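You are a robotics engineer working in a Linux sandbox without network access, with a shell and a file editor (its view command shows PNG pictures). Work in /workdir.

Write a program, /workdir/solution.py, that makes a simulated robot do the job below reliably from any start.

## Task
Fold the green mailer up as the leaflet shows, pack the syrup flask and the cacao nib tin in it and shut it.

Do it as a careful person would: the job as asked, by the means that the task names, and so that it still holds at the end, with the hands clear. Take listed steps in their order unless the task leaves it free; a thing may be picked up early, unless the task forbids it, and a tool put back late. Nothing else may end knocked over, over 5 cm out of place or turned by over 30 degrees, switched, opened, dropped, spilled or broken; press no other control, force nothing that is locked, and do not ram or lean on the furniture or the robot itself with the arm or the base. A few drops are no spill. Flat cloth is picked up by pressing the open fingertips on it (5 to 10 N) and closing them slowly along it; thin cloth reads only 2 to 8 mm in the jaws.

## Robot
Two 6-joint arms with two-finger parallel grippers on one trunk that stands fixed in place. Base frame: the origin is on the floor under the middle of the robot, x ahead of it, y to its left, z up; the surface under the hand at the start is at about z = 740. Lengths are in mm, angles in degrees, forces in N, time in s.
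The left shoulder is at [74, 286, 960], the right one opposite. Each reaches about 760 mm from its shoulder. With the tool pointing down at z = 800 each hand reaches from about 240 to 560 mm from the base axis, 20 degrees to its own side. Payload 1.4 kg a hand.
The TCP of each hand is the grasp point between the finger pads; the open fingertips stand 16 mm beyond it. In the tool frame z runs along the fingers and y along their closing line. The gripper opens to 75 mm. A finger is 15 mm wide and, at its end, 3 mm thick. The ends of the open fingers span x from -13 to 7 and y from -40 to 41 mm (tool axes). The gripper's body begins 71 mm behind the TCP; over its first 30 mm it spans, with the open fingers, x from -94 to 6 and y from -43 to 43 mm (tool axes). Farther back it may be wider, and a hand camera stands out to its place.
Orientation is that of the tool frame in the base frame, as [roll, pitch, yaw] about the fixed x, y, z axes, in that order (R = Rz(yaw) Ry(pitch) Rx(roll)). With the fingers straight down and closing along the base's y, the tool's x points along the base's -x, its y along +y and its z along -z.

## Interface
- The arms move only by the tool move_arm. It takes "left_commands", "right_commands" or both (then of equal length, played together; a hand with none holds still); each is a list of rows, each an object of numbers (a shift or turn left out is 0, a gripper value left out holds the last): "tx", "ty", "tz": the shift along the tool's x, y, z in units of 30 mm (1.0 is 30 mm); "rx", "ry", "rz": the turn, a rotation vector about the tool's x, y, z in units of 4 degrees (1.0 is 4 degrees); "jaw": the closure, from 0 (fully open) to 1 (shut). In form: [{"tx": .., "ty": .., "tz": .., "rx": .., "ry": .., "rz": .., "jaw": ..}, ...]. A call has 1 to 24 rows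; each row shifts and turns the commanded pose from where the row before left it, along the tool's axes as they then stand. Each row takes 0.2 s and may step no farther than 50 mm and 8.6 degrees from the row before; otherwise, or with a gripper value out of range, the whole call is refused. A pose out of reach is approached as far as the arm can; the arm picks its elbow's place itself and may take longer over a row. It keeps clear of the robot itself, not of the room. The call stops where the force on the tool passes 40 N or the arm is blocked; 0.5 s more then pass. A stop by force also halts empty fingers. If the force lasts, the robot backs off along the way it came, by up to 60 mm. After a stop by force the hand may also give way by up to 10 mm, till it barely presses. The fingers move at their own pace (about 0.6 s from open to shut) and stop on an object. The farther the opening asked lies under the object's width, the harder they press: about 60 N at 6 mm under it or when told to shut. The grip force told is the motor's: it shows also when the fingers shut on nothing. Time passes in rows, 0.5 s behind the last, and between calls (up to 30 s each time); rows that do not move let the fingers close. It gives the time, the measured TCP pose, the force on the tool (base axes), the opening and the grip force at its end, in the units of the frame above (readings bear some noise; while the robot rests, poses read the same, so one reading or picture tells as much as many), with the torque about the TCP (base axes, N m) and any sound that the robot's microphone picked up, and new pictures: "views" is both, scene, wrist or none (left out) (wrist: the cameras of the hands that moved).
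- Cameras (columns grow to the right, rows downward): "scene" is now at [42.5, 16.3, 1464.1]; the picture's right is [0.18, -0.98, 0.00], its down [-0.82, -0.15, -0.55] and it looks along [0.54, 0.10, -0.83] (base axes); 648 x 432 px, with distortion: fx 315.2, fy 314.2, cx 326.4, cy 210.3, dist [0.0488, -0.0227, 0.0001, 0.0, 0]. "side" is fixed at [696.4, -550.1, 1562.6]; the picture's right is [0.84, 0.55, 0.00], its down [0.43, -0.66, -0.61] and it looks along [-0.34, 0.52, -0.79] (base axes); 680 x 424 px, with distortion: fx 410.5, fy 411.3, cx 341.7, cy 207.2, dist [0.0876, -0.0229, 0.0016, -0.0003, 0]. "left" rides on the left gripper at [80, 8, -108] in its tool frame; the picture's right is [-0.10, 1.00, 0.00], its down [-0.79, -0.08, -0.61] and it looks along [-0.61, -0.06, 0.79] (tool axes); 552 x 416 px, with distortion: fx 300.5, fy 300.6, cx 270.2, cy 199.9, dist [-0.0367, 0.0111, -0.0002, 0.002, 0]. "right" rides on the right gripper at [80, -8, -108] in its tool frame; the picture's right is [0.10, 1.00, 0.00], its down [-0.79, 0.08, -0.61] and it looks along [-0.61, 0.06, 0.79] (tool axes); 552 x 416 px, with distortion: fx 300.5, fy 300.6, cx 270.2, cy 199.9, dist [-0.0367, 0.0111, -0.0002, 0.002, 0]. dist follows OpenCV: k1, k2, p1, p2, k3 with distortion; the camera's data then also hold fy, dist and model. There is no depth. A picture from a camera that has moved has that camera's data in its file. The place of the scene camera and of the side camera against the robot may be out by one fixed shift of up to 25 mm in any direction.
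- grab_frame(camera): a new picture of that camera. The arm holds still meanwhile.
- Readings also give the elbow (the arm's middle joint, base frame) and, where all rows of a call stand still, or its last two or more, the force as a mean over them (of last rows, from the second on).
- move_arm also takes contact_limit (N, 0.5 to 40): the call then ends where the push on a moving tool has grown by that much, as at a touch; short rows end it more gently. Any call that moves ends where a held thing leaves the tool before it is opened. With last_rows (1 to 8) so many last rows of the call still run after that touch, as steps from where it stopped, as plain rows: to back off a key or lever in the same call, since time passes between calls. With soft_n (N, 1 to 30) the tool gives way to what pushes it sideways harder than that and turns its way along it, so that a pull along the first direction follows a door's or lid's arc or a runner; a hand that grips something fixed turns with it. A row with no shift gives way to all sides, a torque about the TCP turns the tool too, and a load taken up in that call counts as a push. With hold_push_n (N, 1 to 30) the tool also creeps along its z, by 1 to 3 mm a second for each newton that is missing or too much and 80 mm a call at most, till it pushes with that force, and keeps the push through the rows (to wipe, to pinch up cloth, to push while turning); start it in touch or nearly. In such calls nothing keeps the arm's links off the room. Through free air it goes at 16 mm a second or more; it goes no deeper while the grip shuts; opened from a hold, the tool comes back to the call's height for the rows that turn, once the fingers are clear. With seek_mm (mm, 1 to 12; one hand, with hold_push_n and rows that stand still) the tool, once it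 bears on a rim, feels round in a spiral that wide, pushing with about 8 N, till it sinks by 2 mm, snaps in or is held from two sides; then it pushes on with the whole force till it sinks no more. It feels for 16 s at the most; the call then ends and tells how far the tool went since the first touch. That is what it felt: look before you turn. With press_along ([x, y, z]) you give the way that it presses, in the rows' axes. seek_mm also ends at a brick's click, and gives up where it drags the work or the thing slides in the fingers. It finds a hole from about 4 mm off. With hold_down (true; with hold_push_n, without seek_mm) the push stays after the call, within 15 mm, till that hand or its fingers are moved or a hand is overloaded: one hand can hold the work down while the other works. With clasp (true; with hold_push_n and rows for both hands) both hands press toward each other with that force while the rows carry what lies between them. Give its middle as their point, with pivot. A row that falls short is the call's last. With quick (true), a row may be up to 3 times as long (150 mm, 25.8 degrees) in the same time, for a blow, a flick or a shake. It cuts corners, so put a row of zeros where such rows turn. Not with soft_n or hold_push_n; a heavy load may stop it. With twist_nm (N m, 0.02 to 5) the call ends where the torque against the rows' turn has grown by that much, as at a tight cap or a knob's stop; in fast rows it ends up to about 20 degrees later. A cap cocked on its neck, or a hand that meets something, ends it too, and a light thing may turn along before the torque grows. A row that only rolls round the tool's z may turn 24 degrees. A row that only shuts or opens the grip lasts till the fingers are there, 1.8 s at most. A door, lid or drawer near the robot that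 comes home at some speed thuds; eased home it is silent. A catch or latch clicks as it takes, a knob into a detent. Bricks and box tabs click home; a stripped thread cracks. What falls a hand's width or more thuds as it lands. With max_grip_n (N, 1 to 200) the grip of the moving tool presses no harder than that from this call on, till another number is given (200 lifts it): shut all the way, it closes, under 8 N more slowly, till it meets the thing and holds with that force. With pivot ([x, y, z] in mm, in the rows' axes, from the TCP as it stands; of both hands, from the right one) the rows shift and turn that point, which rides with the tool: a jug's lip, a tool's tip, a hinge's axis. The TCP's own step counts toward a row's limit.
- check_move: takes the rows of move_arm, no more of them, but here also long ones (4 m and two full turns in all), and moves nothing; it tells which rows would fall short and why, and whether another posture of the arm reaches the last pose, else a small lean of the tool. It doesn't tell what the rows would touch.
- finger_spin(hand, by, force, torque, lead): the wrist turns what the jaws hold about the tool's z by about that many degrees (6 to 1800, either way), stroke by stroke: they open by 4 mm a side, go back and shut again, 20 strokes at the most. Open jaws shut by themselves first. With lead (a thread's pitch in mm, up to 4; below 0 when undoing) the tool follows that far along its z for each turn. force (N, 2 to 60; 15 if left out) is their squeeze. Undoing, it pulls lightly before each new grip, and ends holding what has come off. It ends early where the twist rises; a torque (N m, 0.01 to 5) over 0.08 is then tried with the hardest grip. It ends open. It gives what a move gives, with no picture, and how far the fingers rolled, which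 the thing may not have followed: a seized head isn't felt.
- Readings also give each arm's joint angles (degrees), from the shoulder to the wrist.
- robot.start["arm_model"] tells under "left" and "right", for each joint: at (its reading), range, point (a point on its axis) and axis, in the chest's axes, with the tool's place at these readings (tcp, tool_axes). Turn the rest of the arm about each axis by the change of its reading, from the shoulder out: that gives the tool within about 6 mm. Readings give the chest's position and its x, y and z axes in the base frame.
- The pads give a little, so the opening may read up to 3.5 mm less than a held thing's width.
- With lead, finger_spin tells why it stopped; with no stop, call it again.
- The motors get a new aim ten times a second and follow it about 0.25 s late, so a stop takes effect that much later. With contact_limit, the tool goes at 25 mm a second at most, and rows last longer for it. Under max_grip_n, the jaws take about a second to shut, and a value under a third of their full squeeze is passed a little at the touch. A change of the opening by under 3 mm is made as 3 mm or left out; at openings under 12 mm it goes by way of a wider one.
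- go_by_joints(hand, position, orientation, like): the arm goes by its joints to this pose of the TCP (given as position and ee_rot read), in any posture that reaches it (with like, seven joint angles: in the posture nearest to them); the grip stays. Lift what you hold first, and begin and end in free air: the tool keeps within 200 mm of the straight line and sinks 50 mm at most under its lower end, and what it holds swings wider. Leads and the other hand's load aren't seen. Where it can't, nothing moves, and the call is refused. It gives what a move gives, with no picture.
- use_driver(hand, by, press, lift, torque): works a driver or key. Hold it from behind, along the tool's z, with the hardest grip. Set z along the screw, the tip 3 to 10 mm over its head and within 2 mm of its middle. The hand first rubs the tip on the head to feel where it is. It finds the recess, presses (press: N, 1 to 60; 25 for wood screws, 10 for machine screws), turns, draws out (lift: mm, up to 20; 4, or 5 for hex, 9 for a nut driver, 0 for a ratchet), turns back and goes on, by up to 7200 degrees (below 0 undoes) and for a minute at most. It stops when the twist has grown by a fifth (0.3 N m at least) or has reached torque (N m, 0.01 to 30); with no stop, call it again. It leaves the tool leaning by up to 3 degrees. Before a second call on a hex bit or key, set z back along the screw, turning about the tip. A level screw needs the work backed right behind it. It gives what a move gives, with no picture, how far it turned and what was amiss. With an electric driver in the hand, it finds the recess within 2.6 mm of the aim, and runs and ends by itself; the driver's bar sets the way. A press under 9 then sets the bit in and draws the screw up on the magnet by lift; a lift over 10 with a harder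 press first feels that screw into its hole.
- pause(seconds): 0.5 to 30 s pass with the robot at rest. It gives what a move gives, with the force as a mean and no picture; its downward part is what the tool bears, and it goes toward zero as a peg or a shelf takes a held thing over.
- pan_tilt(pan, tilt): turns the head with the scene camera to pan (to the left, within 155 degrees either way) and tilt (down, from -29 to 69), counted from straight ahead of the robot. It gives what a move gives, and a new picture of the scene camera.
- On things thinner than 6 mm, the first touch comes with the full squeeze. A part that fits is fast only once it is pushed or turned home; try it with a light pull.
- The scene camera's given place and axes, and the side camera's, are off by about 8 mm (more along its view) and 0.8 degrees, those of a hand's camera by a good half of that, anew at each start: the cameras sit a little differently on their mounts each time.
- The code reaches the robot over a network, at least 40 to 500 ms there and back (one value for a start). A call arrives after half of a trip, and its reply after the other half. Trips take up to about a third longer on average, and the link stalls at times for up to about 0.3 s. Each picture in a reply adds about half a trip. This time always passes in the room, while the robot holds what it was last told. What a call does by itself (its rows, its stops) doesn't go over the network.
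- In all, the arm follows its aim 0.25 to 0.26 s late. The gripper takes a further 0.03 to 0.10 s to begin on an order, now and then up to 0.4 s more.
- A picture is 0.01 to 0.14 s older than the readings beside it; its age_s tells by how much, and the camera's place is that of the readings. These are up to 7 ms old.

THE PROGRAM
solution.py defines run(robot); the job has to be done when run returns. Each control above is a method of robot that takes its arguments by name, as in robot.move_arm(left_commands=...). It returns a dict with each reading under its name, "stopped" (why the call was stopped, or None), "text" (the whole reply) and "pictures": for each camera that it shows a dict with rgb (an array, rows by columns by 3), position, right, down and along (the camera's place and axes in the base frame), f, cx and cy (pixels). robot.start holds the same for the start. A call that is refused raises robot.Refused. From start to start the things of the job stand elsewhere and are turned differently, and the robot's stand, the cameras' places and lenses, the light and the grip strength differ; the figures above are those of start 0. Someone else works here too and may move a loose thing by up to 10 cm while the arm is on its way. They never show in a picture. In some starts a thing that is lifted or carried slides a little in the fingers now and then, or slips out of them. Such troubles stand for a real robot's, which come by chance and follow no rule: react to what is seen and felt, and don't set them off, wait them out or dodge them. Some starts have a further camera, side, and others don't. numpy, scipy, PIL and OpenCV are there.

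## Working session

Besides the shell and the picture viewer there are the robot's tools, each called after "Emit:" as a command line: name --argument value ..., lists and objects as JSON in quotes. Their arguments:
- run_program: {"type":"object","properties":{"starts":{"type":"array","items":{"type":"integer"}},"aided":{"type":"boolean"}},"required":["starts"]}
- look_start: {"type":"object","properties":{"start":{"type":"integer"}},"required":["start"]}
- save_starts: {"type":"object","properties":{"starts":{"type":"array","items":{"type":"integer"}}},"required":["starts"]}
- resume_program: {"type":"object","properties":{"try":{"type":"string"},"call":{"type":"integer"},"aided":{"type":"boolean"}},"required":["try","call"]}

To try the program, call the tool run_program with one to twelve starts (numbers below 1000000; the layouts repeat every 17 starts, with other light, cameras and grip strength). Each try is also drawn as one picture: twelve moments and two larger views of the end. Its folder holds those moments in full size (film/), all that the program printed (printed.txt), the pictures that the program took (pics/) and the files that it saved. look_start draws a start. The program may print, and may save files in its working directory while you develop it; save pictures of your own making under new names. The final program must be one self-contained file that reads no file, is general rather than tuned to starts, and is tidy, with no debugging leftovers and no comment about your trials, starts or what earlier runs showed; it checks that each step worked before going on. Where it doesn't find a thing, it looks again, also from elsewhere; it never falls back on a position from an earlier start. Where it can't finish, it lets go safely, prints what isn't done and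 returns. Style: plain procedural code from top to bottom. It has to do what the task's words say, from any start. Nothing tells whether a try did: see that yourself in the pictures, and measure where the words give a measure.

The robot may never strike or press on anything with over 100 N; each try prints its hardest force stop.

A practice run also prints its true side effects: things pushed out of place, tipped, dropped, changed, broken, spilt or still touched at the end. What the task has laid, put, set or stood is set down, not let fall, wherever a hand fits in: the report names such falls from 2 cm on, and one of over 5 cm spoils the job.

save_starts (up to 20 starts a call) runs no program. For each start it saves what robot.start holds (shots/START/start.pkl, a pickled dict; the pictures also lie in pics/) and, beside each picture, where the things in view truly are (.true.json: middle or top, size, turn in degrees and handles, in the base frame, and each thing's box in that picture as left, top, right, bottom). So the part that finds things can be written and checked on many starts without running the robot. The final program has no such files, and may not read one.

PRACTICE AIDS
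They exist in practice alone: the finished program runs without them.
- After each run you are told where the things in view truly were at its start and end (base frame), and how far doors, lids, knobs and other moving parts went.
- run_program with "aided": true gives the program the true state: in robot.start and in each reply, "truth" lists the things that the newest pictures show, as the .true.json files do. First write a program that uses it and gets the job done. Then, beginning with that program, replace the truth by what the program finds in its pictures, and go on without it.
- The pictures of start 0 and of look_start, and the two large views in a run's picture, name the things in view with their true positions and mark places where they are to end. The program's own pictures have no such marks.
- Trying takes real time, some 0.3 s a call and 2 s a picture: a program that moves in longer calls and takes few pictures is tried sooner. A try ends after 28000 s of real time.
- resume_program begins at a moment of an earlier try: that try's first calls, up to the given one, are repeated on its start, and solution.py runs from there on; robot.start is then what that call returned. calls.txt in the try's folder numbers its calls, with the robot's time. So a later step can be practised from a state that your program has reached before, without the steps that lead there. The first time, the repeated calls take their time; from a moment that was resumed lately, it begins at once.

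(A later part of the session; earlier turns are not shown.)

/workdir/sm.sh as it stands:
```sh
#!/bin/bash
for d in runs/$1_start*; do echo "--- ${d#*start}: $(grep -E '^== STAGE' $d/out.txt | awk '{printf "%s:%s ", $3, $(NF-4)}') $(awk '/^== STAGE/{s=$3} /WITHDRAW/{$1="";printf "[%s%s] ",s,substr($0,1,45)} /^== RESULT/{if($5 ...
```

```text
truly, parts that move: green mailer left wall top turns from 90 (shut) to 0 (open) degrees: 0 at the start, -0.7 to 99.6 on the way, 91.3 at the end; green mailer left outer wall turns from 90 (shut) to 0 (open) degrees: -0 at the start, -1.7 to 90.4 on the way, 89.6 at the end; green mailer left inner wall turns from 90 (shut) to 0 (open) degrees: 0 at the start, -0.8 to 111.1 on the way, 88.1 at the end; green mailer left front ear turns from 90 (shut) to 0 (open) degrees: -0 at the start, -1.4 to 162.6 on the way, 89.5 at the end; green mailer left back ear turns from 90 (shut) to 0 (open) degrees: 0 at the start, -0.6 to 161 on the way, 89.5 at the end; green mailer front wall turns from 90 (shut) to 0 (open) degrees: 0 at the start, -10 to 136.9 on the way, 89.3 at the end; green mailer back wall turns from 90 (shut) to 0 (open) degrees: -0 at the start, -0 to 137 on the way, 91.1 at the end; green mailer left lid wing turns from 90 (shut) to 0 (open) degrees: 0 at the start, -1.4 to 172 on the way, 92.7 at the end
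The mailer is folded, packed and shut.

start 171: the program ran to its end; ended at 712 s after 329 calls; force stops 0; side effects: none; picture: runs/051_start171/film.png
truly, at the start (base frame, mm): green mailer middle [377.0, 31.0, 741.0], turned -87.0 degrees; syrup flask middle [363.0, 335.0, 751.0], turned 62.0 degrees; green mailer inside top [381.0, 31.0, 743.0], turned -87.0 degrees; cacao nib tin middle [369.0, -333.0, 750.0], turned 85.0 degrees; green mailer left front ear middle [281.0, 141.0, 741.0], turned to -0.0 degrees (shut 90.0, open 0.0); green mailer left outer wall middle [370.0, 159.0, 741.0], turned to -0.0 degrees (shut 90.0, open 0.0); green mailer left wall top middle [368.0, 197.0, 741.0], turned to 0.0 degrees (shut 90.0, open 0.0); green mailer front wall middle [287.0, 26.0, 741.0], turned to 0.0 degrees (shut 90.0, open 0.0); green mailer left inner wall middle [366.0, 234.0, 741.0], turned to 0.0 degrees (shut 90.0, open 0.0); green mailer right front ear middle [294.0, -89.0, 741.0], turned to -0.0 degrees (shut 90.0, open 0.0); green mailer left back ear middle [460.0, 151.0, 741.0], turned to 0.0 degrees (shut 90.0, open 0.0); green mailer right wall top middle [386.0, -134.0, 741.0], turned to 0.0 degrees (shut 90.0, open 0.0); green mailer right outer wall middle [384.0, -97.0, 741.0], turned to -0.0 degrees (shut 90.0, open 0.0); green mailer right inner wall middle [388.0, -172.0, 741.0], turned to 0.0 degrees (shut 90.0, open 0.0); green mailer back wall middle [468.0, 36.0, 741.0], turned to -0.0 degrees (shut 90.0, open 0.0); green mailer right back ear middle [473.0, -79.0, 741.0], turned to 0.0 degrees (shut 90.0, open 0.0)
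truly, at the end (base frame, mm): green mailer middle [384.0, -5.0, 741.0], turned -88.0 degrees; syrup flask middle [413.0, -13.0, 754.0], turned -88.0 degrees; green mailer inside top [388.0, -4.0, 743.0], turned -88.0 degrees; green mailer right wall top middle [387.0, -95.0, 810.0], turned to 90.8 degrees (shut 90.0, open 0.0); green mailer left wall top middle [381.0, 86.0, 810.0], turned to 91.8 degrees (shut 90.0, open 0.0); green mailer right front ear middle [355.0, -96.0, 775.0], turned to 89.5 degrees (shut 90.0, open 0.0); green mailer right outer wall middle [387.0, -98.0, 776.0], turned to 89.6 degrees (shut 90.0, open 0.0); green mailer left front ear middle [350.0, 85.0, 775.0], turned to 89.5 degrees (shut 90.0, open 0.0); green mailer left outer wall middle [381.0, 89.0, 776.0], turned to 89.6 degrees (shut 90.0, open 0.0); green mailer right inner wall middle [387.0, -91.0, 776.0], turned to 88.6 degrees (shut 90.0, open 0.0); green mailer right lid wing middle [388.0, -85.0, 783.0], turned to 93.1 degrees (shut 90.0, open 0.0); green mailer left inner wall middle [382.0, 82.0, 776.0], turned to 87.6 degrees (shut 90.0, open 0.0); green mailer left lid wing middle [383.0, 76.0, 783.0], turned to 93.9 degrees (shut 90.0, open 0.0); green mailer right back ear middle [417.0, -94.0, 774.0], turned to 89.5 degrees (shut 90.0, open 0.0); green mailer left back ear middle [412.0, 86.0, 774.0], turned to 89.5 degrees (shut 90.0, open 0.0); green mailer lid middle [384.0, -5.0, 808.0], turned to 91.3 degrees (shut 90.0, open 0.0)
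truly, parts that move: green mailer left front ear turns from 90 (shut) to 0 (open) degrees: -0 at the start, -1.5 to 165.2 on the way, 89.5 at the end; green mailer left outer wall turns from 90 (shut) to 0 (open) degrees: -0 at the start, -1.6 to 90.3 on the way, 89.6 at the end; green mailer left wall top turns from 90 (shut) to 0 (open) degrees: 0 at the start, 0 to 99.5 on the way, 91.8 at the end; green mailer front wall turns from 90 (shut) to 0 (open) degrees: 0 at the start, -3.5 to 137 on the way, 89.3 at the end; green mailer left inner wall turns from 90 (shut) to 0 (open) degrees: 0 at the start, 0 to 107.8 on the way, 87.6 at the end; green mailer right front ear turns from 90 (shut) to 0 (open) degrees: -0 at the start, -2.6 to 169.8 on the way, 89.5 at the end; green mailer left back ear turns from 90 (shut) to 0 (open) degrees: 0 at the start, -0.5 to 159.4 on the way, 89.5 at the end; green mailer right wall top turns from 90 (shut) to 0 (open) degrees: 0 at the start, -3.7 to 99.3 on the way, 90.8 at the end
The mailer is folded, packed and shut.

start 172: the program ran to its end; ended at 606 s after 297 calls; force stops 0; side effects: none; picture: runs/051_start172/film.png
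truly, at the start (base frame, mm): green mailer middle [287.0, 2.0, 741.0], turned -89.0 degrees; syrup flask middle [522.0, 306.0, 751.0], turned 67.0 degrees; green mailer inside top [291.0, 2.0, 743.0], turned -89.0 degrees; cacao nib tin middle [456.0, -232.0, 750.0], turned -27.0 degrees; green mailer left outer wall middle [285.0, 130.0, 741.0], turned to -0.0 degrees (shut 90.0, open 0.0); green mailer left wall top middle [284.0, 168.0, 741.0], turned to 0.0 degrees (shut 90.0, open 0.0); green mailer left back ear middle [375.0, 119.0, 741.0], turned to 0.0 degrees (shut 90.0, open 0.0); green mailer left inner wall middle [283.0, 205.0, 741.0], turned to 0.0 degrees (shut 90.0, open 0.0); green mailer left front ear middle [195.0, 115.0, 741.0], turned to -0.0 degrees (shut 90.0, open 0.0); green mailer back wall middle [378.0, 4.0, 741.0], turned to -0.0 degrees (shut 90.0, open 0.0); green mailer left lid wing middle [465.0, 113.0, 741.0], turned to 0.0 degrees (shut 90.0, open 0.0); green mailer front wall middle [197.0, 0.0, 741.0], turned to 0.0 degrees (shut 90.0, open 0.0); green mailer lid middle [468.0, 5.0, 741.0], turned to -0.0 degrees (shut 90.0, open 0.0); green mailer right back ear middle [379.0, -111.0, 741.0], turned to 0.0 degrees (shut 90.0, open 0.0); green mailer right outer wall middle [290.0, -126.0, 741.0], turned to -0.0 degrees (shut 90.0, open 0.0); green mailer right front ear middle [200.0, -115.0, 741.0], turned to -0.0 degrees (shut 90.0, open 0.0)
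truly, at the end (base frame, mm): green mailer middle [370.0, -10.0, 741.0], turned -91.0 degrees; syrup flask middle [398.0, -21.0, 754.0], turned -91.0 degrees; green mailer inside top [374.0, -10.0, 743.0], turned -91.0 degrees; cacao nib tin middle [397.0, -11.0, 775.0], turned 89.0 degrees; green mailer right wall top middle [369.0, -100.0, 810.0], turned to 91.8 degrees (shut 90.0, open 0.0); green mailer left wall top middle [371.0, 80.0, 810.0], turned to 90.9 degrees (shut 90.0, open 0.0); green mailer right front ear middle [337.0, -100.0, 775.0], turned to 89.5 degrees (shut 90.0, open 0.0); green mailer right outer wall middle [368.0, -103.0, 776.0], turned to 89.6 degrees (shut 90.0, open 0.0); green mailer left front ear middle [339.0, 81.0, 775.0], turned to 89.5 degrees (shut 90.0, open 0.0); green mailer right inner wall middle [369.0, -96.0, 776.0], turned to 87.6 degrees (shut 90.0, open 0.0); green mailer left outer wall middle [371.0, 84.0, 776.0], turned to 89.6 degrees (shut 90.0, open 0.0); green mailer right lid wing middle [370.0, -91.0, 783.0], turned to 92.7 degrees (shut 90.0, open 0.0); green mailer left inner wall middle [371.0, 77.0, 776.0], turned to 88.5 degrees (shut 90.0, open 0.0); green mailer right back ear middle [399.0, -100.0, 774.0], turned to 89.5 degrees (shut 90.0, open 0.0); green mailer left lid wing middle [372.0, 71.0, 783.0], turned to 92.8 degrees (shut 90.0, open 0.0); green mailer left back ear middle [402.0, 80.0, 774.0], turned to 89.5 degrees (shut 90.0, open 0.0)
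truly, parts that move: green mailer left outer wall turns from 90 (shut) to 0 (open) degrees: -0 at the start, -1.7 to 90.4 on the way, 89.6 at the end; green mailer left wall top turns from 90 (shut) to 0 (open) degrees: 0 at the start, 0 to 99.6 on the way, 90.9 at the end; green mailer left back ear turns from 90 (shut) to 0 (open) degrees: 0 at the start, -0.4 to 161.1 on the way, 89.5 at the end; green mailer left inner wall turns from 90 (shut) to 0 (open) degrees: 0 at the start, 0 to 111.2 on the way, 88.5 at the end; green mailer left front ear turns from 90 (shut) to 0 (open) degrees: -0 at the start, -1.7 to 166.7 on the way, 89.5 at the end; green mailer back wall turns from 90 (shut) to 0 (open) degrees: -0 at the start, -0 to 136.9 on the way, 91.1 at the end; green mailer left lid wing turns from 90 (shut) to 0 (open) degrees: 0 at the start, -0.3 to 172 on the way, 92.8 at the end; green mailer front wall turns from 90 (shut) to 0 (open) degrees: 0 at the start, -3.1 to 136.8 on the way, 89.3 at the end
The mailer is folded, packed and shut.

start 173: the program ran to its end; ended at 607 s after 287 calls; force stops 0; side effects: none; picture: runs/051_start173/film.png
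truly, at the start (base frame, mm): green mailer middle [391.0, 128.0, 741.0], turned -64.0 degrees; syrup flask middle [420.0, 501.0, 751.0], turned 136.0 degrees; green mailer inside top [395.0, 129.0, 743.0], turned -64.0 degrees; cacao nib tin middle [582.0, -126.0, 750.0], turned 146.0 degrees; green mailer left inner wall middle [303.0, 311.0, 741.0], turned to 0.0 degrees (shut 90.0, open 0.0); green mailer left wall top middle [319.0, 277.0, 741.0], turned to 0.0 degrees (shut 90.0, open 0.0); green mailer left back ear middle [422.0, 270.0, 741.0], turned to 0.0 degrees (shut 90.0, open 0.0); green mailer left outer wall middle [336.0, 243.0, 741.0], turned to -0.0 degrees (shut 90.0, open 0.0); green mailer left lid wing middle [507.0, 303.0, 741.0], turned to 0.0 degrees (shut 90.0, open 0.0); green mailer left front ear middle [261.0, 192.0, 741.0], turned to -0.0 degrees (shut 90.0, open 0.0); green mailer back wall middle [473.0, 167.0, 741.0], turned to -0.0 degrees (shut 90.0, open 0.0); green mailer lid middle [554.0, 206.0, 741.0], turned to -0.0 degrees (shut 90.0, open 0.0); green mailer front wall middle [310.0, 88.0, 741.0], turned to 0.0 degrees (shut 90.0, open 0.0); green mailer tuck flap middle [631.0, 243.0, 741.0], turned to -0.0 degrees (shut 90.0, open 0.0); green mailer right back ear middle [522.0, 63.0, 741.0], turned to 0.0 degrees (shut 90.0, open 0.0); green mailer right lid wing middle [601.0, 109.0, 741.0], turned to 0.0 degrees (shut 90.0, open 0.0)
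truly, at the end (base frame, mm): green mailer middle [375.0, -2.0, 741.0], turned -89.0 degrees; syrup flask middle [404.0, 8.0, 754.0], turned 91.0 degrees; green mailer inside top [379.0, -2.0, 743.0], turned -89.0 degrees; cacao nib tin middle [404.0, -3.0, 775.0], turned -89.0 degrees; green mailer left wall top middle [373.0, 88.0, 810.0], turned to 91.0 degrees (shut 90.0, open 0.0); green mailer right wall top middle [377.0, -92.0, 810.0], turned to 90.9 degrees (shut 90.0, open 0.0); green mailer left front ear middle [342.0, 87.0, 775.0], turned to 89.5 degrees (shut 90.0, open 0.0); green mailer right front ear middle [346.0, -93.0, 775.0], turned to 89.5 degrees (shut 90.0, open 0.0); green mailer left outer wall middle [373.0, 91.0, 776.0], turned to 89.6 degrees (shut 90.0, open 0.0); green mailer right outer wall middle [377.0, -96.0, 776.0], turned to 89.6 degrees (shut 90.0, open 0.0); green mailer left inner wall middle [374.0, 84.0, 776.0], turned to 88.4 degrees (shut 90.0, open 0.0); green mailer right inner wall middle [377.0, -89.0, 776.0], turned to 88.5 degrees (shut 90.0, open 0.0); green mailer left lid wing middle [375.0, 79.0, 783.0], turned to 92.7 degrees (shut 90.0, open 0.0); green mailer right lid wing middle [379.0, -83.0, 783.0], turned to 92.8 degrees (shut 90.0, open 0.0); green mailer left back ear middle [404.0, 89.0, 774.0], turned to 89.5 degrees (shut 90.0, open 0.0); green mailer right back ear middle [408.0, -92.0, 774.0], turned to 89.5 degrees (shut 90.0, open 0.0)
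truly, parts that move: green mailer left inner wall turns from 90 (shut) to 0 (open) degrees: 0 at the start, 0 to 106.5 on the way, 88.4 at the end; green mailer left wall top turns from 90 (shut) to 0 (open) degrees: 0 at the start, 0 to 99.5 on the way, 91 at the end; green mailer left back ear turns from 90 (shut) to 0 (open) degrees: 0 at the start, -0.2 to 157.9 on the way, 89.5 at the end; green mailer left outer wall turns from 90 (shut) to 0 (open) degrees: -0 at the start, -1.7 to 90.4 on the way, 89.6 at the end; green mailer left lid wing turns from 90 (shut) to 0 (open) degrees: 0 at the start, -0.4 to 172 on the way, 92.7 at the end; green mailer left front ear turns from 90 (shut) to 0 (open) degrees: -0 at the start, -1.4 to 164.3 on the way, 89.5 at the end; green mailer back wall turns from 90 (shut) to 0 (open) degrees: -0 at the start, -0 to 136.9 on the way, 91.1 at the end; green mailer lid turns from 90 (shut) to 0 (open) degrees: -0 at the start, -2.5 to 91.3 on the way, 91.3 at the end
The mailer is folded, packed and shut.

start 174: the program ran to its end; ended at 628 s after 287 calls; force stops 0; side effects: none; picture: runs/051_start174/film.png
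truly, at the start (base frame, mm): green mailer middle [297.0, 15.0, 741.0], turned -111.0 degrees; syrup flask middle [303.0, 419.0, 751.0], turned -60.0 degrees; green mailer inside top [301.0, 13.0, 743.0], turned -111.0 degrees; cacao nib tin middle [442.0, -244.0, 750.0], turned 65.0 degrees; green mailer left inner wall middle [369.0, 205.0, 741.0], turned to 0.0 degrees (shut 90.0, open 0.0); green mailer left wall top middle [355.0, 170.0, 741.0], turned to 0.0 degrees (shut 90.0, open 0.0); green mailer left outer wall middle [342.0, 135.0, 741.0], turned to -0.0 degrees (shut 90.0, open 0.0); green mailer left front ear middle [254.0, 154.0, 741.0], turned to -0.0 degrees (shut 90.0, open 0.0); green mailer left back ear middle [422.0, 91.0, 741.0], turned to 0.0 degrees (shut 90.0, open 0.0); green mailer right outer wall middle [252.0, -105.0, 741.0], turned to -0.0 degrees (shut 90.0, open 0.0); green mailer right wall top middle [239.0, -140.0, 741.0], turned to 0.0 degrees (shut 90.0, open 0.0); green mailer right front ear middle [173.0, -61.0, 741.0], turned to -0.0 degrees (shut 90.0, open 0.0); green mailer right back ear middle [341.0, -124.0, 741.0], turned to 0.0 degrees (shut 90.0, open 0.0); green mailer front wall middle [212.0, 47.0, 741.0], turned to 0.0 degrees (shut 90.0, open 0.0); green mailer back wall middle [382.0, -17.0, 741.0], turned to -0.0 degrees (shut 90.0, open 0.0); green mailer right inner wall middle [226.0, -175.0, 741.0], turned to 0.0 degrees (shut 90.0, open 0.0)
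truly, at the end (base frame, mm): green mailer middle [412.0, -7.0, 741.0], turned -89.0 degrees; syrup flask middle [440.0, -12.0, 754.0], turned -89.0 degrees; green mailer inside top [416.0, -7.0, 743.0], turned -89.0 degrees; cacao nib tin middle [440.0, -6.0, 775.0], turned 91.0 degrees; green mailer left wall top middle [410.0, 83.0, 810.0], turned to 91.3 degrees (shut 90.0, open 0.0); green mailer right wall top middle [414.0, -97.0, 810.0], turned to 90.6 degrees (shut 90.0, open 0.0); green mailer right front ear middle [382.0, -98.0, 775.0], turned to 89.5 degrees (shut 90.0, open 0.0); green mailer left front ear middle [378.0, 82.0, 775.0], turned to 89.5 degrees (shut 90.0, open 0.0); green mailer left outer wall middle [409.0, 87.0, 776.0], turned to 89.6 degrees (shut 90.0, open 0.0); green mailer right outer wall middle [414.0, -100.0, 776.0], turned to 89.6 degrees (shut 90.0, open 0.0); green mailer left inner wall middle [410.0, 79.0, 776.0], turned to 88.1 degrees (shut 90.0, open 0.0); green mailer right inner wall middle [414.0, -93.0, 776.0], turned to 88.8 degrees (shut 90.0, open 0.0); green mailer left lid wing middle [411.0, 74.0, 783.0], turned to 93.4 degrees (shut 90.0, open 0.0); green mailer right lid wing middle [415.0, -87.0, 783.0], turned to 93.4 degrees (shut 90.0, open 0.0); green mailer left back ear middle [440.0, 84.0, 774.0], turned to 89.5 degrees (shut 90.0, open 0.0); green mailer right back ear middle [445.0, -96.0, 774.0], turned to 89.5 degrees (shut 90.0, open 0.0)
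truly, parts that move: green mailer left inner wall turns from 90 (shut) to 0 (open) degrees: 0 at the start, 0 to 108.8 on the way, 88.1 at the end; green mailer left wall top turns from 90 (shut) to 0 (open) degrees: 0 at the start, 0 to 99.5 on the way, 91.3 at the end; green mailer left outer wall turns from 90 (shut) to 0 (open) degrees: -0 at the start, -1.6 to 90.4 on the way, 89.6 at the end; green mailer left front ear turns from 90 (shut) to 0 (open) degrees: -0 at the start, -1.4 to 163.3 on the way, 89.5 at the end; green mailer left back ear turns from 90 (shut) to 0 (open) degrees: 0 at the start, -0.2 to 162 on the way, 89.5 at the end; green mailer right outer wall turns from 90 (shut) to 0 (open) degrees: -0 at the start, -0 to 120.2 on the way, 89.6 at the end; green mailer right wall top turns from 90 (shut) to 0 (open) degrees: 0 at the start, -2.2 to 99.1 on the way, 90.6 at the end; green mailer right front ear turns from 90 (shut) to 0 (open) degrees: -0 at the start, -3.2 to 163.4 on the way, 89.5 at the end
The mailer is folded, packed and shut.

start 175: the program ran to its end; ended at 700 s after 304 calls; force stops 0; side effects: none; picture: runs/051_start175/film.png
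truly, at the start (base frame, mm): green mailer middle [353.0, 101.0, 741.0], turned -117.0 degrees; syrup flask middle [548.0, 334.0, 751.0], turned 128.0 degrees; green mailer inside top [356.0, 99.0, 743.0], turned -117.0 degrees; cacao nib tin middle [501.0, -212.0, 750.0], turned -6.0 degrees; green mailer left front ear middle [325.0, 244.0, 741.0], turned to -0.0 degrees (shut 90.0, open 0.0); green mailer left inner wall middle [445.0, 282.0, 741.0], turned to 0.0 degrees (shut 90.0, open 0.0); green mailer right inner wall middle [260.0, -80.0, 741.0], turned to 0.0 degrees (shut 90.0, open 0.0); green mailer left wall top middle [428.0, 249.0, 741.0], turned to 0.0 degrees (shut 90.0, open 0.0); green mailer left outer wall middle [411.0, 215.0, 741.0], turned to -0.0 degrees (shut 90.0, open 0.0); green mailer right wall top middle [277.0, -47.0, 741.0], turned to 0.0 degrees (shut 90.0, open 0.0); green mailer front wall middle [272.0, 142.0, 741.0], turned to 0.0 degrees (shut 90.0, open 0.0); green mailer right lid wing middle [464.0, -77.0, 741.0], turned to 0.0 degrees (shut 90.0, open 0.0); green mailer right back ear middle [380.0, -42.0, 741.0], turned to 0.0 degrees (shut 90.0, open 0.0)
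truly, at the end (base frame, mm): green mailer middle [394.0, 2.0, 741.0], turned -90.0 degrees; syrup flask middle [423.0, 23.0, 754.0], turned 90.0 degrees; green mailer inside top [398.0, 2.0, 743.0], turned -90.0 degrees; cacao nib tin middle [422.0, 3.0, 775.0], turned 90.0 degrees; green mailer left wall top middle [394.0, 92.0, 810.0], turned to 91.9 degrees (shut 90.0, open 0.0); green mailer right wall top middle [394.0, -88.0, 810.0], turned to 90.8 degrees (shut 90.0, open 0.0); green mailer left front ear middle [363.0, 92.0, 775.0], turned to 89.5 degrees (shut 90.0, open 0.0); green mailer right front ear middle [363.0, -88.0, 775.0], turned to 89.5 degrees (shut 90.0, open 0.0); green mailer left outer wall middle [394.0, 96.0, 776.0], turned to 89.6 degrees (shut 90.0, open 0.0); green mailer right outer wall middle [394.0, -91.0, 776.0], turned to 89.6 degrees (shut 90.0, open 0.0); green mailer left inner wall middle [394.0, 88.0, 776.0], turned to 87.5 degrees (shut 90.0, open 0.0); green mailer right inner wall middle [394.0, -84.0, 776.0], turned to 88.6 degrees (shut 90.0, open 0.0); green mailer left lid wing middle [396.0, 83.0, 783.0], turned to 93.4 degrees (shut 90.0, open 0.0); green mailer right lid wing middle [396.0, -78.0, 783.0], turned to 93.5 degrees (shut 90.0, open 0.0); green mailer left back ear middle [425.0, 92.0, 774.0], turned to 89.5 degrees (shut 90.0, open 0.0); green mailer right back ear middle [425.0, -88.0, 774.0], turned to 89.5 degrees (shut 90.0, open 0.0)
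truly, parts that move: green mailer left front ear turns from 90 (shut) to 0 (open) degrees: -0 at the start, -1.5 to 165.7 on the way, 89.5 at the end; green mailer left inner wall turns from 90 (shut) to 0 (open) degrees: 0 at the start, 0 to 108 on the way, 87.5 at the end; green mailer right inner wall turns from 90 (shut) to 0 (open) degrees: 0 at the start, -2.1 to 110.9 on the way, 88.6 at the end; green mailer left wall top turns from 90 (shut) to 0 (open) degrees: 0 at the start, 0 to 99.6 on the way, 91.9 at the end; green mailer left outer wall turns from 90 (shut) to 0 (open) degrees: -0 at the start, -1.7 to 90.4 on the way, 89.6 at the end; green mailer right wall top turns from 90 (shut) to 0 (open) degrees: 0 at the start, -2.5 to 99.2 on the way, 90.8 at the end; green mailer front wall turns from 90 (shut) to 0 (open) degrees: 0 at the start, -3.2 to 136.9 on the way, 89.3 at the end; green mailer right lid wing turns from 90 (shut) to 0 (open) degrees: 0 at the start, -0.4 to 172 on the way, 93.5 at the end
The mailer is folded, packed and shut.

start 176: the program ran to its end; ended at 598 s after 283 calls; force stops 0; side effects: none; picture: runs/051_start176/film.png
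truly, at the start (base frame, mm): green mailer middle [321.0, -153.0, 741.0], turned -79.0 degrees; syrup flask middle [413.0, 235.0, 751.0], turned -71.0 degrees; green mailer inside top [325.0, -152.0, 743.0], turned -79.0 degrees; cacao nib tin middle [292.0, -533.0, 750.0], turned -60.0 degrees; green mailer right inner wall middle [360.0, -352.0, 741.0], turned to 0.0 degrees (shut 90.0, open 0.0); green mailer right wall top middle [352.0, -316.0, 741.0], turned to 0.0 degrees (shut 90.0, open 0.0); green mailer right front ear middle [255.0, -283.0, 741.0], turned to -0.0 degrees (shut 90.0, open 0.0); green mailer right outer wall middle [345.0, -279.0, 741.0], turned to -0.0 degrees (shut 90.0, open 0.0); green mailer right back ear middle [431.0, -249.0, 741.0], turned to 0.0 degrees (shut 90.0, open 0.0); green mailer front wall middle [232.0, -170.0, 741.0], turned to 0.0 degrees (shut 90.0, open 0.0); green mailer back wall middle [410.0, -136.0, 741.0], turned to -0.0 degrees (shut 90.0, open 0.0); green mailer right lid wing middle [518.0, -224.0, 741.0], turned to 0.0 degrees (shut 90.0, open 0.0); green mailer left inner wall middle [282.0, 47.0, 741.0], turned to 0.0 degrees (shut 90.0, open 0.0); green mailer left front ear middle [211.0, -57.0, 741.0], turned to -0.0 degrees (shut 90.0, open 0.0); green mailer lid middle [498.0, -119.0, 741.0], turned to -0.0 degrees (shut 90.0, open 0.0); green mailer left outer wall middle [297.0, -27.0, 741.0], turned to -0.0 degrees (shut 90.0, open 0.0)
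truly, at the end (base frame, mm): green mailer middle [383.0, -6.0, 741.0], turned -91.0 degrees; green mailer inside top [387.0, -6.0, 743.0], turned -91.0 degrees; cacao nib tin middle [411.0, -6.0, 775.0], turned 89.0 degrees; green mailer right wall top middle [381.0, -96.0, 811.0], turned to 89.9 degrees (shut 90.0, open 0.0); green mailer left wall top middle [385.0, 84.0, 810.0], turned to 91.3 degrees (shut 90.0, open 0.0); green mailer right front ear middle [349.0, -96.0, 775.0], turned to 89.5 degrees (shut 90.0, open 0.0); green mailer right outer wall middle [381.0, -100.0, 776.0], turned to 89.6 degrees (shut 90.0, open 0.0); green mailer right inner wall middle [381.0, -92.0, 777.0], turned to 89.5 degrees (shut 90.0, open 0.0); green mailer left front ear middle [353.0, 85.0, 775.0], turned to 89.5 degrees (shut 90.0, open 0.0); green mailer right lid wing middle [383.0, -87.0, 783.0], turned to 92.9 degrees (shut 90.0, open 0.0); green mailer left outer wall middle [385.0, 87.0, 776.0], turned to 89.6 degrees (shut 90.0, open 0.0); green mailer right back ear middle [412.0, -97.0, 774.0], turned to 89.5 degrees (shut 90.0, open 0.0); green mailer left inner wall middle [385.0, 80.0, 776.0], turned to 88.1 degrees (shut 90.0, open 0.0); green mailer left lid wing middle [386.0, 74.0, 783.0], turned to 93.7 degrees (shut 90.0, open 0.0); green mailer left back ear middle [415.0, 83.0, 774.0], turned to 89.5 degrees (shut 90.0, open 0.0); green mailer lid middle [383.0, -6.0, 808.0], turned to 91.3 degrees (shut 90.0, open 0.0)
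truly, parts that move: green mailer right inner wall turns from 90 (shut) to 0 (open) degrees: 0 at the start, -3.5 to 110.1 on the way, 89.5 at the end; green mailer right wall top turns from 90 (shut) to 0 (open) degrees: 0 at the start, -4 to 98 on the way, 89.9 at the end; green mailer right front ear turns from 90 (shut) to 0 (open) degrees: -0 at the start, -3.6 to 164.8 on the way, 89.5 at the end; green mailer right outer wall turns from 90 (shut) to 0 (open) degrees: -0 at the start, -0 to 120.2 on the way, 89.6 at the end; green mailer right back ear turns from 90 (shut) to 0 (open) degrees: 0 at the start, 0 to 161.2 on the way, 89.5 at the end; green mailer front wall turns from 90 (shut) to 0 (open) degrees: 0 at the start, -3.1 to 137.6 on the way, 89.3 at the end; green mailer back wall turns from 90 (shut) to 0 (open) degrees: -0 at the start, -0 to 136.9 on the way, 91.1 at the end; green mailer right lid wing turns from 90 (shut) to 0 (open) degrees: 0 at the start, -0.7 to 172 on the way, 92.9 at the end
The mailer is folded, packed and shut.

start 181: the program ran to its end; ended at 618 s after 301 calls; force stops 0; side effects: none; picture: runs/051_start181/film.png
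truly, at the start (base frame, mm): green mailer middle [455.0, -57.0, 741.0], turned -110.0 degrees; syrup flask middle [457.0, 288.0, 751.0], turned 9.0 degrees; green mailer inside top [458.0, -59.0, 743.0], turned -110.0 degrees; cacao nib tin middle [624.0, -358.0, 750.0], turned -148.0 degrees; green mailer left front ear middle [409.0, 81.0, 741.0], turned to -0.0 degrees (shut 90.0, open 0.0); green mailer front wall middle [369.0, -27.0, 741.0], turned to 0.0 degrees (shut 90.0, open 0.0); green mailer right front ear middle [331.0, -136.0, 741.0], turned to -0.0 degrees (shut 90.0, open 0.0); green mailer left outer wall middle [497.0, 63.0, 741.0], turned to -0.0 degrees (shut 90.0, open 0.0); green mailer left wall top middle [510.0, 99.0, 741.0], turned to 0.0 degrees (shut 90.0, open 0.0); green mailer right inner wall middle [386.0, -249.0, 741.0], turned to 0.0 degrees (shut 90.0, open 0.0); green mailer left inner wall middle [523.0, 134.0, 741.0], turned to 0.0 degrees (shut 90.0, open 0.0); green mailer right wall top middle [399.0, -214.0, 741.0], turned to 0.0 degrees (shut 90.0, open 0.0); green mailer right outer wall middle [412.0, -178.0, 741.0], turned to -0.0 degrees (shut 90.0, open 0.0); green mailer left back ear middle [578.0, 21.0, 741.0], turned to 0.0 degrees (shut 90.0, open 0.0); green mailer back wall middle [540.0, -88.0, 741.0], turned to -0.0 degrees (shut 90.0, open 0.0)
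truly, at the end (base frame, mm): green mailer middle [364.0, 1.0, 741.0], turned -89.0 degrees; syrup flask middle [393.0, -6.0, 754.0], turned -89.0 degrees; green mailer inside top [368.0, 2.0, 743.0], turned -89.0 degrees; cacao nib tin middle [392.0, -1.0, 775.0], turned -89.0 degrees; green mailer right wall top middle [366.0, -89.0, 810.0], turned to 91.1 degrees (shut 90.0, open 0.0); green mailer left wall top middle [362.0, 92.0, 810.0], turned to 91.2 degrees (shut 90.0, open 0.0); green mailer right front ear middle [334.0, -89.0, 775.0], turned to 89.5 degrees (shut 90.0, open 0.0); green mailer left front ear middle [330.0, 91.0, 775.0], turned to 89.5 degrees (shut 90.0, open 0.0); green mailer right outer wall middle [366.0, -92.0, 776.0], turned to 89.6 degrees (shut 90.0, open 0.0); green mailer left outer wall middle [362.0, 95.0, 776.0], turned to 89.6 degrees (shut 90.0, open 0.0); green mailer right inner wall middle [366.0, -85.0, 776.0], turned to 88.3 degrees (shut 90.0, open 0.0); green mailer right lid wing middle [367.0, -79.0, 783.0], turned to 92.7 degrees (shut 90.0, open 0.0); green mailer left inner wall middle [362.0, 88.0, 776.0], turned to 88.2 degrees (shut 90.0, open 0.0); green mailer left lid wing middle [364.0, 82.0, 783.0], turned to 92.7 degrees (shut 90.0, open 0.0); green mailer right back ear middle [396.0, -88.0, 774.0], turned to 89.5 degrees (shut 90.0, open 0.0); green mailer left back ear middle [393.0, 92.0, 774.0], turned to 89.5 degrees (shut 90.0, open 0.0)
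truly, parts that move: green mailer left front ear turns from 90 (shut) to 0 (open) degrees: -0 at the start, -1.7 to 167.1 on the way, 89.5 at the end; green mailer front wall turns from 90 (shut) to 0 (open) degrees: 0 at the start, -3 to 137.3 on the way, 89.3 at the end; green mailer right front ear turns from 90 (shut) to 0 (open) degrees: -0 at the start, -3.4 to 164 on the way, 89.5 at the end; green mailer left outer wall turns from 90 (shut) to 0 (open) degrees: -0 at the start, -1.8 to 90.4 on the way, 89.6 at the end; green mailer left wall top turns from 90 (shut) to 0 (open) degrees: 0 at the start, 0 to 99.5 on the way, 91.2 at the end; green mailer right inner wall turns from 90 (shut) to 0 (open) degrees: 0 at the start, -4.1 to 108.8 on the way, 88.3 at the end; green mailer left inner wall turns from 90 (shut) to 0 (open) degrees: 0 at the start, 0 to 109.2 on the way, 88.2 at the end; green mailer right wall top turns from 90 (shut) to 0 (open) degrees: 0 at the start, -4.6 to 99.2 on the way, 91.1 at the end
The mailer is folded, packed and shut.

start 184: the program ran to its end; ended at 638 s after 300 calls; force stops 0; side effects: none; picture: runs/051_start184/film.png
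truly, at the start (base frame, mm): green mailer middle [329.0, -63.0, 741.0], turned -109.0 degrees; syrup flask middle [365.0, 256.0, 751.0], turned -16.0 degrees; green mailer inside top [333.0, -65.0, 743.0], turned -109.0 degrees; cacao nib tin middle [299.0, -372.0, 750.0], turned -102.0 degrees; green mailer left front ear middle [282.0, 75.0, 741.0], turned to -0.0 degrees (shut 90.0, open 0.0); green mailer right back ear middle [376.0, -201.0, 741.0], turned to 0.0 degrees (shut 90.0, open 0.0); green mailer right wall top middle [274.0, -220.0, 741.0], turned to 0.0 degrees (shut 90.0, open 0.0); green mailer right inner wall middle [262.0, -255.0, 741.0], turned to 0.0 degrees (shut 90.0, open 0.0); green mailer right outer wall middle [287.0, -184.0, 741.0], turned to -0.0 degrees (shut 90.0, open 0.0); green mailer front wall middle [243.0, -33.0, 741.0], turned to 0.0 degrees (shut 90.0, open 0.0); green mailer left outer wall middle [371.0, 58.0, 741.0], turned to -0.0 degrees (shut 90.0, open 0.0); green mailer right lid wing middle [464.0, -224.0, 741.0], turned to 0.0 degrees (shut 90.0, open 0.0); green mailer left wall top middle [383.0, 93.0, 741.0], turned to 0.0 degrees (shut 90.0, open 0.0); green mailer left inner wall middle [396.0, 129.0, 741.0], turned to 0.0 degrees (shut 90.0, open 0.0); green mailer back wall middle [415.0, -93.0, 741.0], turned to -0.0 degrees (shut 90.0, open 0.0); green mailer right front ear middle [206.0, -142.0, 741.0], turned to -0.0 degrees (shut 90.0, open 0.0)
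truly, at the end (base frame, mm): green mailer middle [377.0, -5.0, 741.0], turned -89.0 degrees; syrup flask middle [405.0, -9.0, 754.0], turned -89.0 degrees; green mailer inside top [381.0, -5.0, 743.0], turned -89.0 degrees; cacao nib tin middle [405.0, -9.0, 775.0], turned -89.0 degrees; green mailer right wall top middle [378.0, -95.0, 810.0], turned to 90.7 degrees (shut 90.0, open 0.0); green mailer right front ear middle [347.0, -95.0, 775.0], turned to 89.5 degrees (shut 90.0, open 0.0); green mailer right outer wall middle [378.0, -98.0, 776.0], turned to 89.6 degrees (shut 90.0, open 0.0); green mailer left wall top middle [376.0, 85.0, 810.0], turned to 91.1 degrees (shut 90.0, open 0.0); green mailer right inner wall middle [378.0, -91.0, 776.0], turned to 88.7 degrees (shut 90.0, open 0.0); green mailer right lid wing middle [380.0, -85.0, 783.0], turned to 92.7 degrees (shut 90.0, open 0.0); green mailer left front ear middle [344.0, 85.0, 775.0], turned to 89.5 degrees (shut 90.0, open 0.0); green mailer right back ear middle [409.0, -94.0, 774.0], turned to 89.5 degrees (shut 90.0, open 0.0); green mailer left outer wall middle [376.0, 89.0, 776.0], turned to 89.6 degrees (shut 90.0, open 0.0); green mailer left inner wall middle [376.0, 82.0, 776.0], turned to 88.3 degrees (shut 90.0, open 0.0); green mailer left lid wing middle [377.0, 76.0, 783.0], turned to 92.7 degrees (shut 90.0, open 0.0); green mailer left back ear middle [406.0, 86.0, 774.0], turned to 89.5 degrees (shut 90.0, open 0.0)
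truly, parts that move: green mailer left front ear turns from 90 (shut) to 0 (open) degrees: -0 at the start, -1.3 to 164.3 on the way, 89.5 at the end; green mailer right back ear turns from 90 (shut) to 0 (open) degrees: 0 at the start, 0 to 161.8 on the way, 89.5 at the end; green mailer right wall top turns from 90 (shut) to 0 (open) degrees: 0 at the start, -2.1 to 99.2 on the way, 90.7 at the end; green mailer right inner wall turns from 90 (shut) to 0 (open) degrees: 0 at the start, -2.1 to 110.4 on the way, 88.7 at the end; green mailer right outer wall turns from 90 (shut) to 0 (open) degrees: -0 at the start, -0 to 119.6 on the way, 89.6 at the end; green mailer front wall turns from 90 (shut) to 0 (open) degrees: 0 at the start, -3.1 to 136.7 on the way, 89.3 at the end; green mailer left outer wall turns from 90 (shut) to 0 (open) degrees: -0 at the start, -1.8 to 90.4 on the way, 89.6 at the end; green mailer right lid wing turns from 90 (shut) to 0 (open) degrees: 0 at the start, -0.8 to 172 on the way, 92.7 at the end
The mailer is folded, packed and shut.

start 186: the program ran to its end; ended at 716 s after 361 calls; force stops 8, the hardest at 45 N; side effects: none; picture: runs/051_start186/film.png
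truly, at the start (base frame, mm): green mailer middle [284.0, -37.0, 741.0], turned -105.0 degrees; syrup flask middle [445.0, 237.0, 751.0], turned 8.0 degrees; green mailer inside top [288.0, -38.0, 743.0], turned -105.0 degrees; cacao nib tin middle [347.0, -378.0, 750.0], turned 17.0 degrees; green mailer left outer wall middle [317.0, 87.0, 741.0], turned to -0.0 degrees (shut 90.0, open 0.0); green mailer left wall top middle [326.0, 123.0, 741.0], turned to 0.0 degrees (shut 90.0, open 0.0); green mailer right back ear middle [341.0, -171.0, 741.0], turned to 0.0 degrees (shut 90.0, open 0.0); green mailer left inner wall middle [336.0, 159.0, 741.0], turned to 0.0 degrees (shut 90.0, open 0.0); green mailer left back ear middle [400.0, 51.0, 741.0], turned to 0.0 degrees (shut 90.0, open 0.0); green mailer left front ear middle [227.0, 97.0, 741.0], turned to -0.0 degrees (shut 90.0, open 0.0); green mailer right wall top middle [242.0, -198.0, 741.0], turned to 0.0 degrees (shut 90.0, open 0.0); green mailer right outer wall middle [251.0, -161.0, 741.0], turned to -0.0 degrees (shut 90.0, open 0.0); green mailer right lid wing middle [431.0, -187.0, 741.0], turned to 0.0 degrees (shut 90.0, open 0.0); green mailer right inner wall middle [232.0, -234.0, 741.0], turned to 0.0 degrees (shut 90.0, open 0.0); green mailer back wall middle [372.0, -60.0, 741.0], turned to -0.0 degrees (shut 90.0, open 0.0); green mailer front wall middle [196.0, -14.0, 741.0], turned to 0.0 degrees (shut 90.0, open 0.0)
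truly, at the end (base frame, mm): green mailer middle [377.0, -4.0, 741.0], turned -91.0 degrees; syrup flask middle [405.0, -15.0, 754.0], turned -91.0 degrees; green mailer inside top [381.0, -4.0, 743.0], turned -91.0 degrees; cacao nib tin middle [405.0, -10.0, 775.0], turned 89.0 degrees; green mailer right wall top middle [376.0, -95.0, 810.0], turned to 90.9 degrees (shut 90.0, open 0.0); green mailer left wall top middle [378.0, 86.0, 810.0], turned to 91.4 degrees (shut 90.0, open 0.0); green mailer right front ear middle [344.0, -94.0, 775.0], turned to 89.5 degrees (shut 90.0, open 0.0); green mailer left front ear middle [346.0, 86.0, 775.0], turned to 89.5 degrees (shut 90.0, open 0.0); green mailer right outer wall middle [376.0, -98.0, 776.0], turned to 89.6 degrees (shut 90.0, open 0.0); green mailer left outer wall middle [378.0, 89.0, 776.0], turned to 89.6 degrees (shut 90.0, open 0.0); green mailer right inner wall middle [376.0, -91.0, 776.0], turned to 88.5 degrees (shut 90.0, open 0.0); green mailer left inner wall middle [378.0, 82.0, 776.0], turned to 88.1 degrees (shut 90.0, open 0.0); green mailer right lid wing middle [377.0, -85.0, 783.0], turned to 92.8 degrees (shut 90.0, open 0.0); green mailer left lid wing middle [379.0, 76.0, 783.0], turned to 92.7 degrees (shut 90.0, open 0.0); green mailer left back ear middle [408.0, 85.0, 774.0], turned to 89.5 degrees (shut 90.0, open 0.0); green mailer lid middle [377.0, -4.0, 808.0], turned to 91.3 degrees (shut 90.0, open 0.0)
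truly, parts that move: green mailer left outer wall turns from 90 (shut) to 0 (open) degrees: -0 at the start, -1.6 to 90.4 on the way, 89.6 at the end; green mailer left wall top turns from 90 (shut) to 0 (open) degrees: 0 at the start, 0 to 99.5 on the way, 91.4 at the end; green mailer right back ear turns from 90 (shut) to 0 (open) degrees: 0 at the start, 0 to 165.6 on the way, 89.5 at the end; green mailer left inner wall turns from 90 (shut) to 0 (open) degrees: 0 at the start, 0 to 110.9 on the way, 88.1 at the end; green mailer left back ear turns from 90 (shut) to 0 (open) degrees: 0 at the start, -0.4 to 158.8 on the way, 89.5 at the end; green mailer left front ear turns from 90 (shut) to 0 (open) degrees: -0 at the start, -2.1 to 167.3 on the way, 89.5 at the end; green mailer right wall top turns from 90 (shut) to 0 (open) degrees: 0 at the start, -6.6 to 99.3 on the way, 90.9 at the end; green mailer right outer wall turns from 90 (shut) to 0 (open) degrees: -0 at the start, -0.1 to 121.6 on the way, 89.6 at the end
The mailer is folded, packed and shut.
```

```bash
cd /workdir; ./sm.sh 051 | cut -c1-420; python3 sew2.py 051 | cut -c1-400
```

```text
--- 102: 0:0 1:23 2:32 3:48 4:87 5:88 6:103 7:118 8:134  [8 the mailer is not seen as expected] [8 the mailer is not seen as expected] [8 the mailer is not seen as expected] [8 the mailer is not seen as expected] [8 the mailer is not seen as expected] 
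--- 149: 0:0 1:23 2:32 3:40 4:81 5:82 6:96 7:111 8:127 9:171 10:206 11:227 12:245 13:263 14:272  
--- 151: 0:0 1:23 2:25 3:33  [3 the left hand missed the card] [3 the mailer is not seen as expected] [3 the mailer is not seen as expected] [3 the mailer is not seen as expected] [3 the mailer is not seen as expected] 
--- 171: 0:0 1:23 2:32 3:48 4:86 5:87 6:101 7:115 8:131 9:209 10:246 11:266 12:283 13:301 14:310  [8 the end walls do not stand upright] 
--- 172: 0:0 1:23 2:34 3:42 4:81 5:82 6:96 7:112 8:128 9:175 10:211 11:231 12:250 13:268 14:277  
--- 173: 0:0 1:23 2:25 3:33 4:76 5:77 6:91 7:107 8:123 9:169 10:205 11:223 12:241 13:259 14:268  
--- 174: 0:0 1:23 2:25 3:33 4:73 5:74 6:89 7:104 8:120 9:164 10:200 11:220 12:240 13:259 14:268  
--- 175: 0:0 1:23 2:33 3:41 4:90 5:91 6:107 7:122 8:138 9:184 10:218 11:237 12:258 13:276 14:285  
--- 176: 0:0 1:23 2:32 3:33 4:73 5:74 6:89 7:104 8:120 9:167 10:202 11:219 12:236 13:254 14:263  
--- 181: 0:0 1:23 2:32 3:41 4:88 5:89 6:103 7:119 8:135 9:182 10:216 11:236 12:255 13:273 14:282  
--- 184: 0:0 1:23 2:32 3:40 4:79 5:80 6:94 7:109 8:125 9:179 10:216 11:235 12:254 13:272 14:281  
--- 186: 0:0 1:23 2:32 3:40 4:79 5:80 6:94 7:110 8:126 9:171 10:276 11:295 12:314 13:332 14:341  [9 stopped in row 11 (left hand): the force on ] 
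051102 y2 T[x-75 y1 z70 F9 r2 b64 f68 d7/10] T[x-82 y-37 z54 F14 r-10 b71 f42 d-23/15] [g46 x-102 z7 F2 r-9 b71 f55 d-49/29]
051149 y0 T[x-75 y2 z71 F10 r2 b65 f70 d9/11] T[x-76 y5 z70 F18 r2 b63 f72 d9/10] [g45 x-76 z64 F18 r2 b78 f81 d7/8] [g36 x-75 z62 F20 r2 b82 f84 d6/8] [g27 x-74 z60 F20 r3 b86 f88 d6/6] True
051171 y3 T[x-73 y4 z71 F9 r2 b66 f72 d12/11] T[x-74 y8 z69 F15 r3 b62 f77 d11/12] [g46 x-73 z66 F19 r4 b76 f77 d12/-1] [g34 x-71 z64 F19 r3 b83 f77 d12/-5] [g26 x-70 z62 F17 r8 b84 f82 d12/-6] [g21 x-69 z59 F15 r12 b86 f84 d11/-7]
051171 y-2 T[x-72 y0 z72 F10 r3 b66 f72 d8/15] T[x-73 y1 z70 F18 r1 b66 f72 d9/14] [g46 x-72 z65 F18 r3 b76 f83 d7/11] [g34 x-71 z62 F18 r-2 b85 f83 d7/9] [g29 x-71 z61 F19 r-0 b86 f87 d7/8] True
051172 y-1 T[x-73 y3 z71 F11 r2 b64 f70 d8/10] T[x-75 y5 z68 F17 r2 b64 f70 d10/8] [g46 x-74 z63 F18 r3 b76 f83 d10/8] [g35 x-73 z60 F18 r-4 b85 f83 d8/8] [g30 x-73 z60 F19 r-4 b86 f86 d9/7] True
051173 y-1 T[x-76 y3 z69 F11 r2 b64 f70 d8/10] T[x-78 y5 z65 F18 r2 b64 f72 d10/10] [g45 x-77 z60 F18 r2 b78 f83 d9/9] [g37 x-76 z58 F18 r-2 b84 f84 d9/9] [g29 x-76 z56 F18 r-1 b86 f89 d8/9] True
051174 y2 T[x-74 y3 z71 F10 r2 b65 f70 d9/9] T[x-73 y2 z72 F19 r1 b65 f70 d8/10] [g45 x-73 z67 F19 r1 b77 f83 d7/10] [g36 x-73 z64 F19 r-2 b82 f84 d5/10] [g27 x-73 z61 F18 r-4 b86 f89 d3/11] True
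051175 y2 T[x-74 y2 z72 F10 r3 b65 f71 d8/12] T[x-75 y7 z72 F18 r2 b65 f71 d13/7] [g46 x-75 z66 F19 r2 b77 f84 d11/9] [g36 x-74 z63 F20 r-4 b85 f85 d11/9] [g32 x-73 z63 F21 r-4 b87 f87 d12/7] True
051176 y2 T[x-74 y5 z72 F10 r2 b64 f70 d10/8] T[x-75 y6 z71 F19 r2 b64 f70 d11/7] [g45 x-74 z66 F19 r2 b78 f82 d12/6] [g36 x-73 z64 F18 r-1 b83 f84 d10/6] [g29 x-72 z62 F19 r-2 b86 f87 d9/6] True
051181 y2 T[x-72 y3 z72 F10 r1 b64 f70 d8/10] T[x-73 y4 z73 F21 r1 b64 f70 d9/9] [g45 x-72 z68 F20 r1 b76 f83 d9/7] [g36 x-71 z66 F21 r-5 b84 f83 d8/8] [g26 x-70 z63 F20 r-5 b86 f89 d7/7] [g28 x-70 z64 F21 r-7 b87 f87 d7/8] True
051184 y0 T[x-76 y4 z71 F7 r2 b64 f70 d10/9] T[x-76 y5 z69 F18 r2 b64 f70 d10/7] [g46 x-75 z65 F19 r1 b76 f83 d9/9] [g36 x-75 z62 F18 r-5 b83 f83 d7/9] [g26 x-75 z58 F18 r-7 b84 f88 d2/10] [g26 x-74 z58 F18 r-12 b87 f86 d3/10] True
051186 y0 T[x-75 y-1 z70 F9 r1 b64 f70 d4/14] T[x-75 y3 z70 F9 r1 b64 f70 d8/10] T[x-74 y3 z69 F19 r1 b64 f70 d8/10] [g45 x-74 z64 F18 r0 b78 f80 d8/7] [g37 x-75 z61 F19 r-1 b82 f84 d7/8] [g27 x-74 z58 F20 r-1 b86 f88 d6/7] True
```

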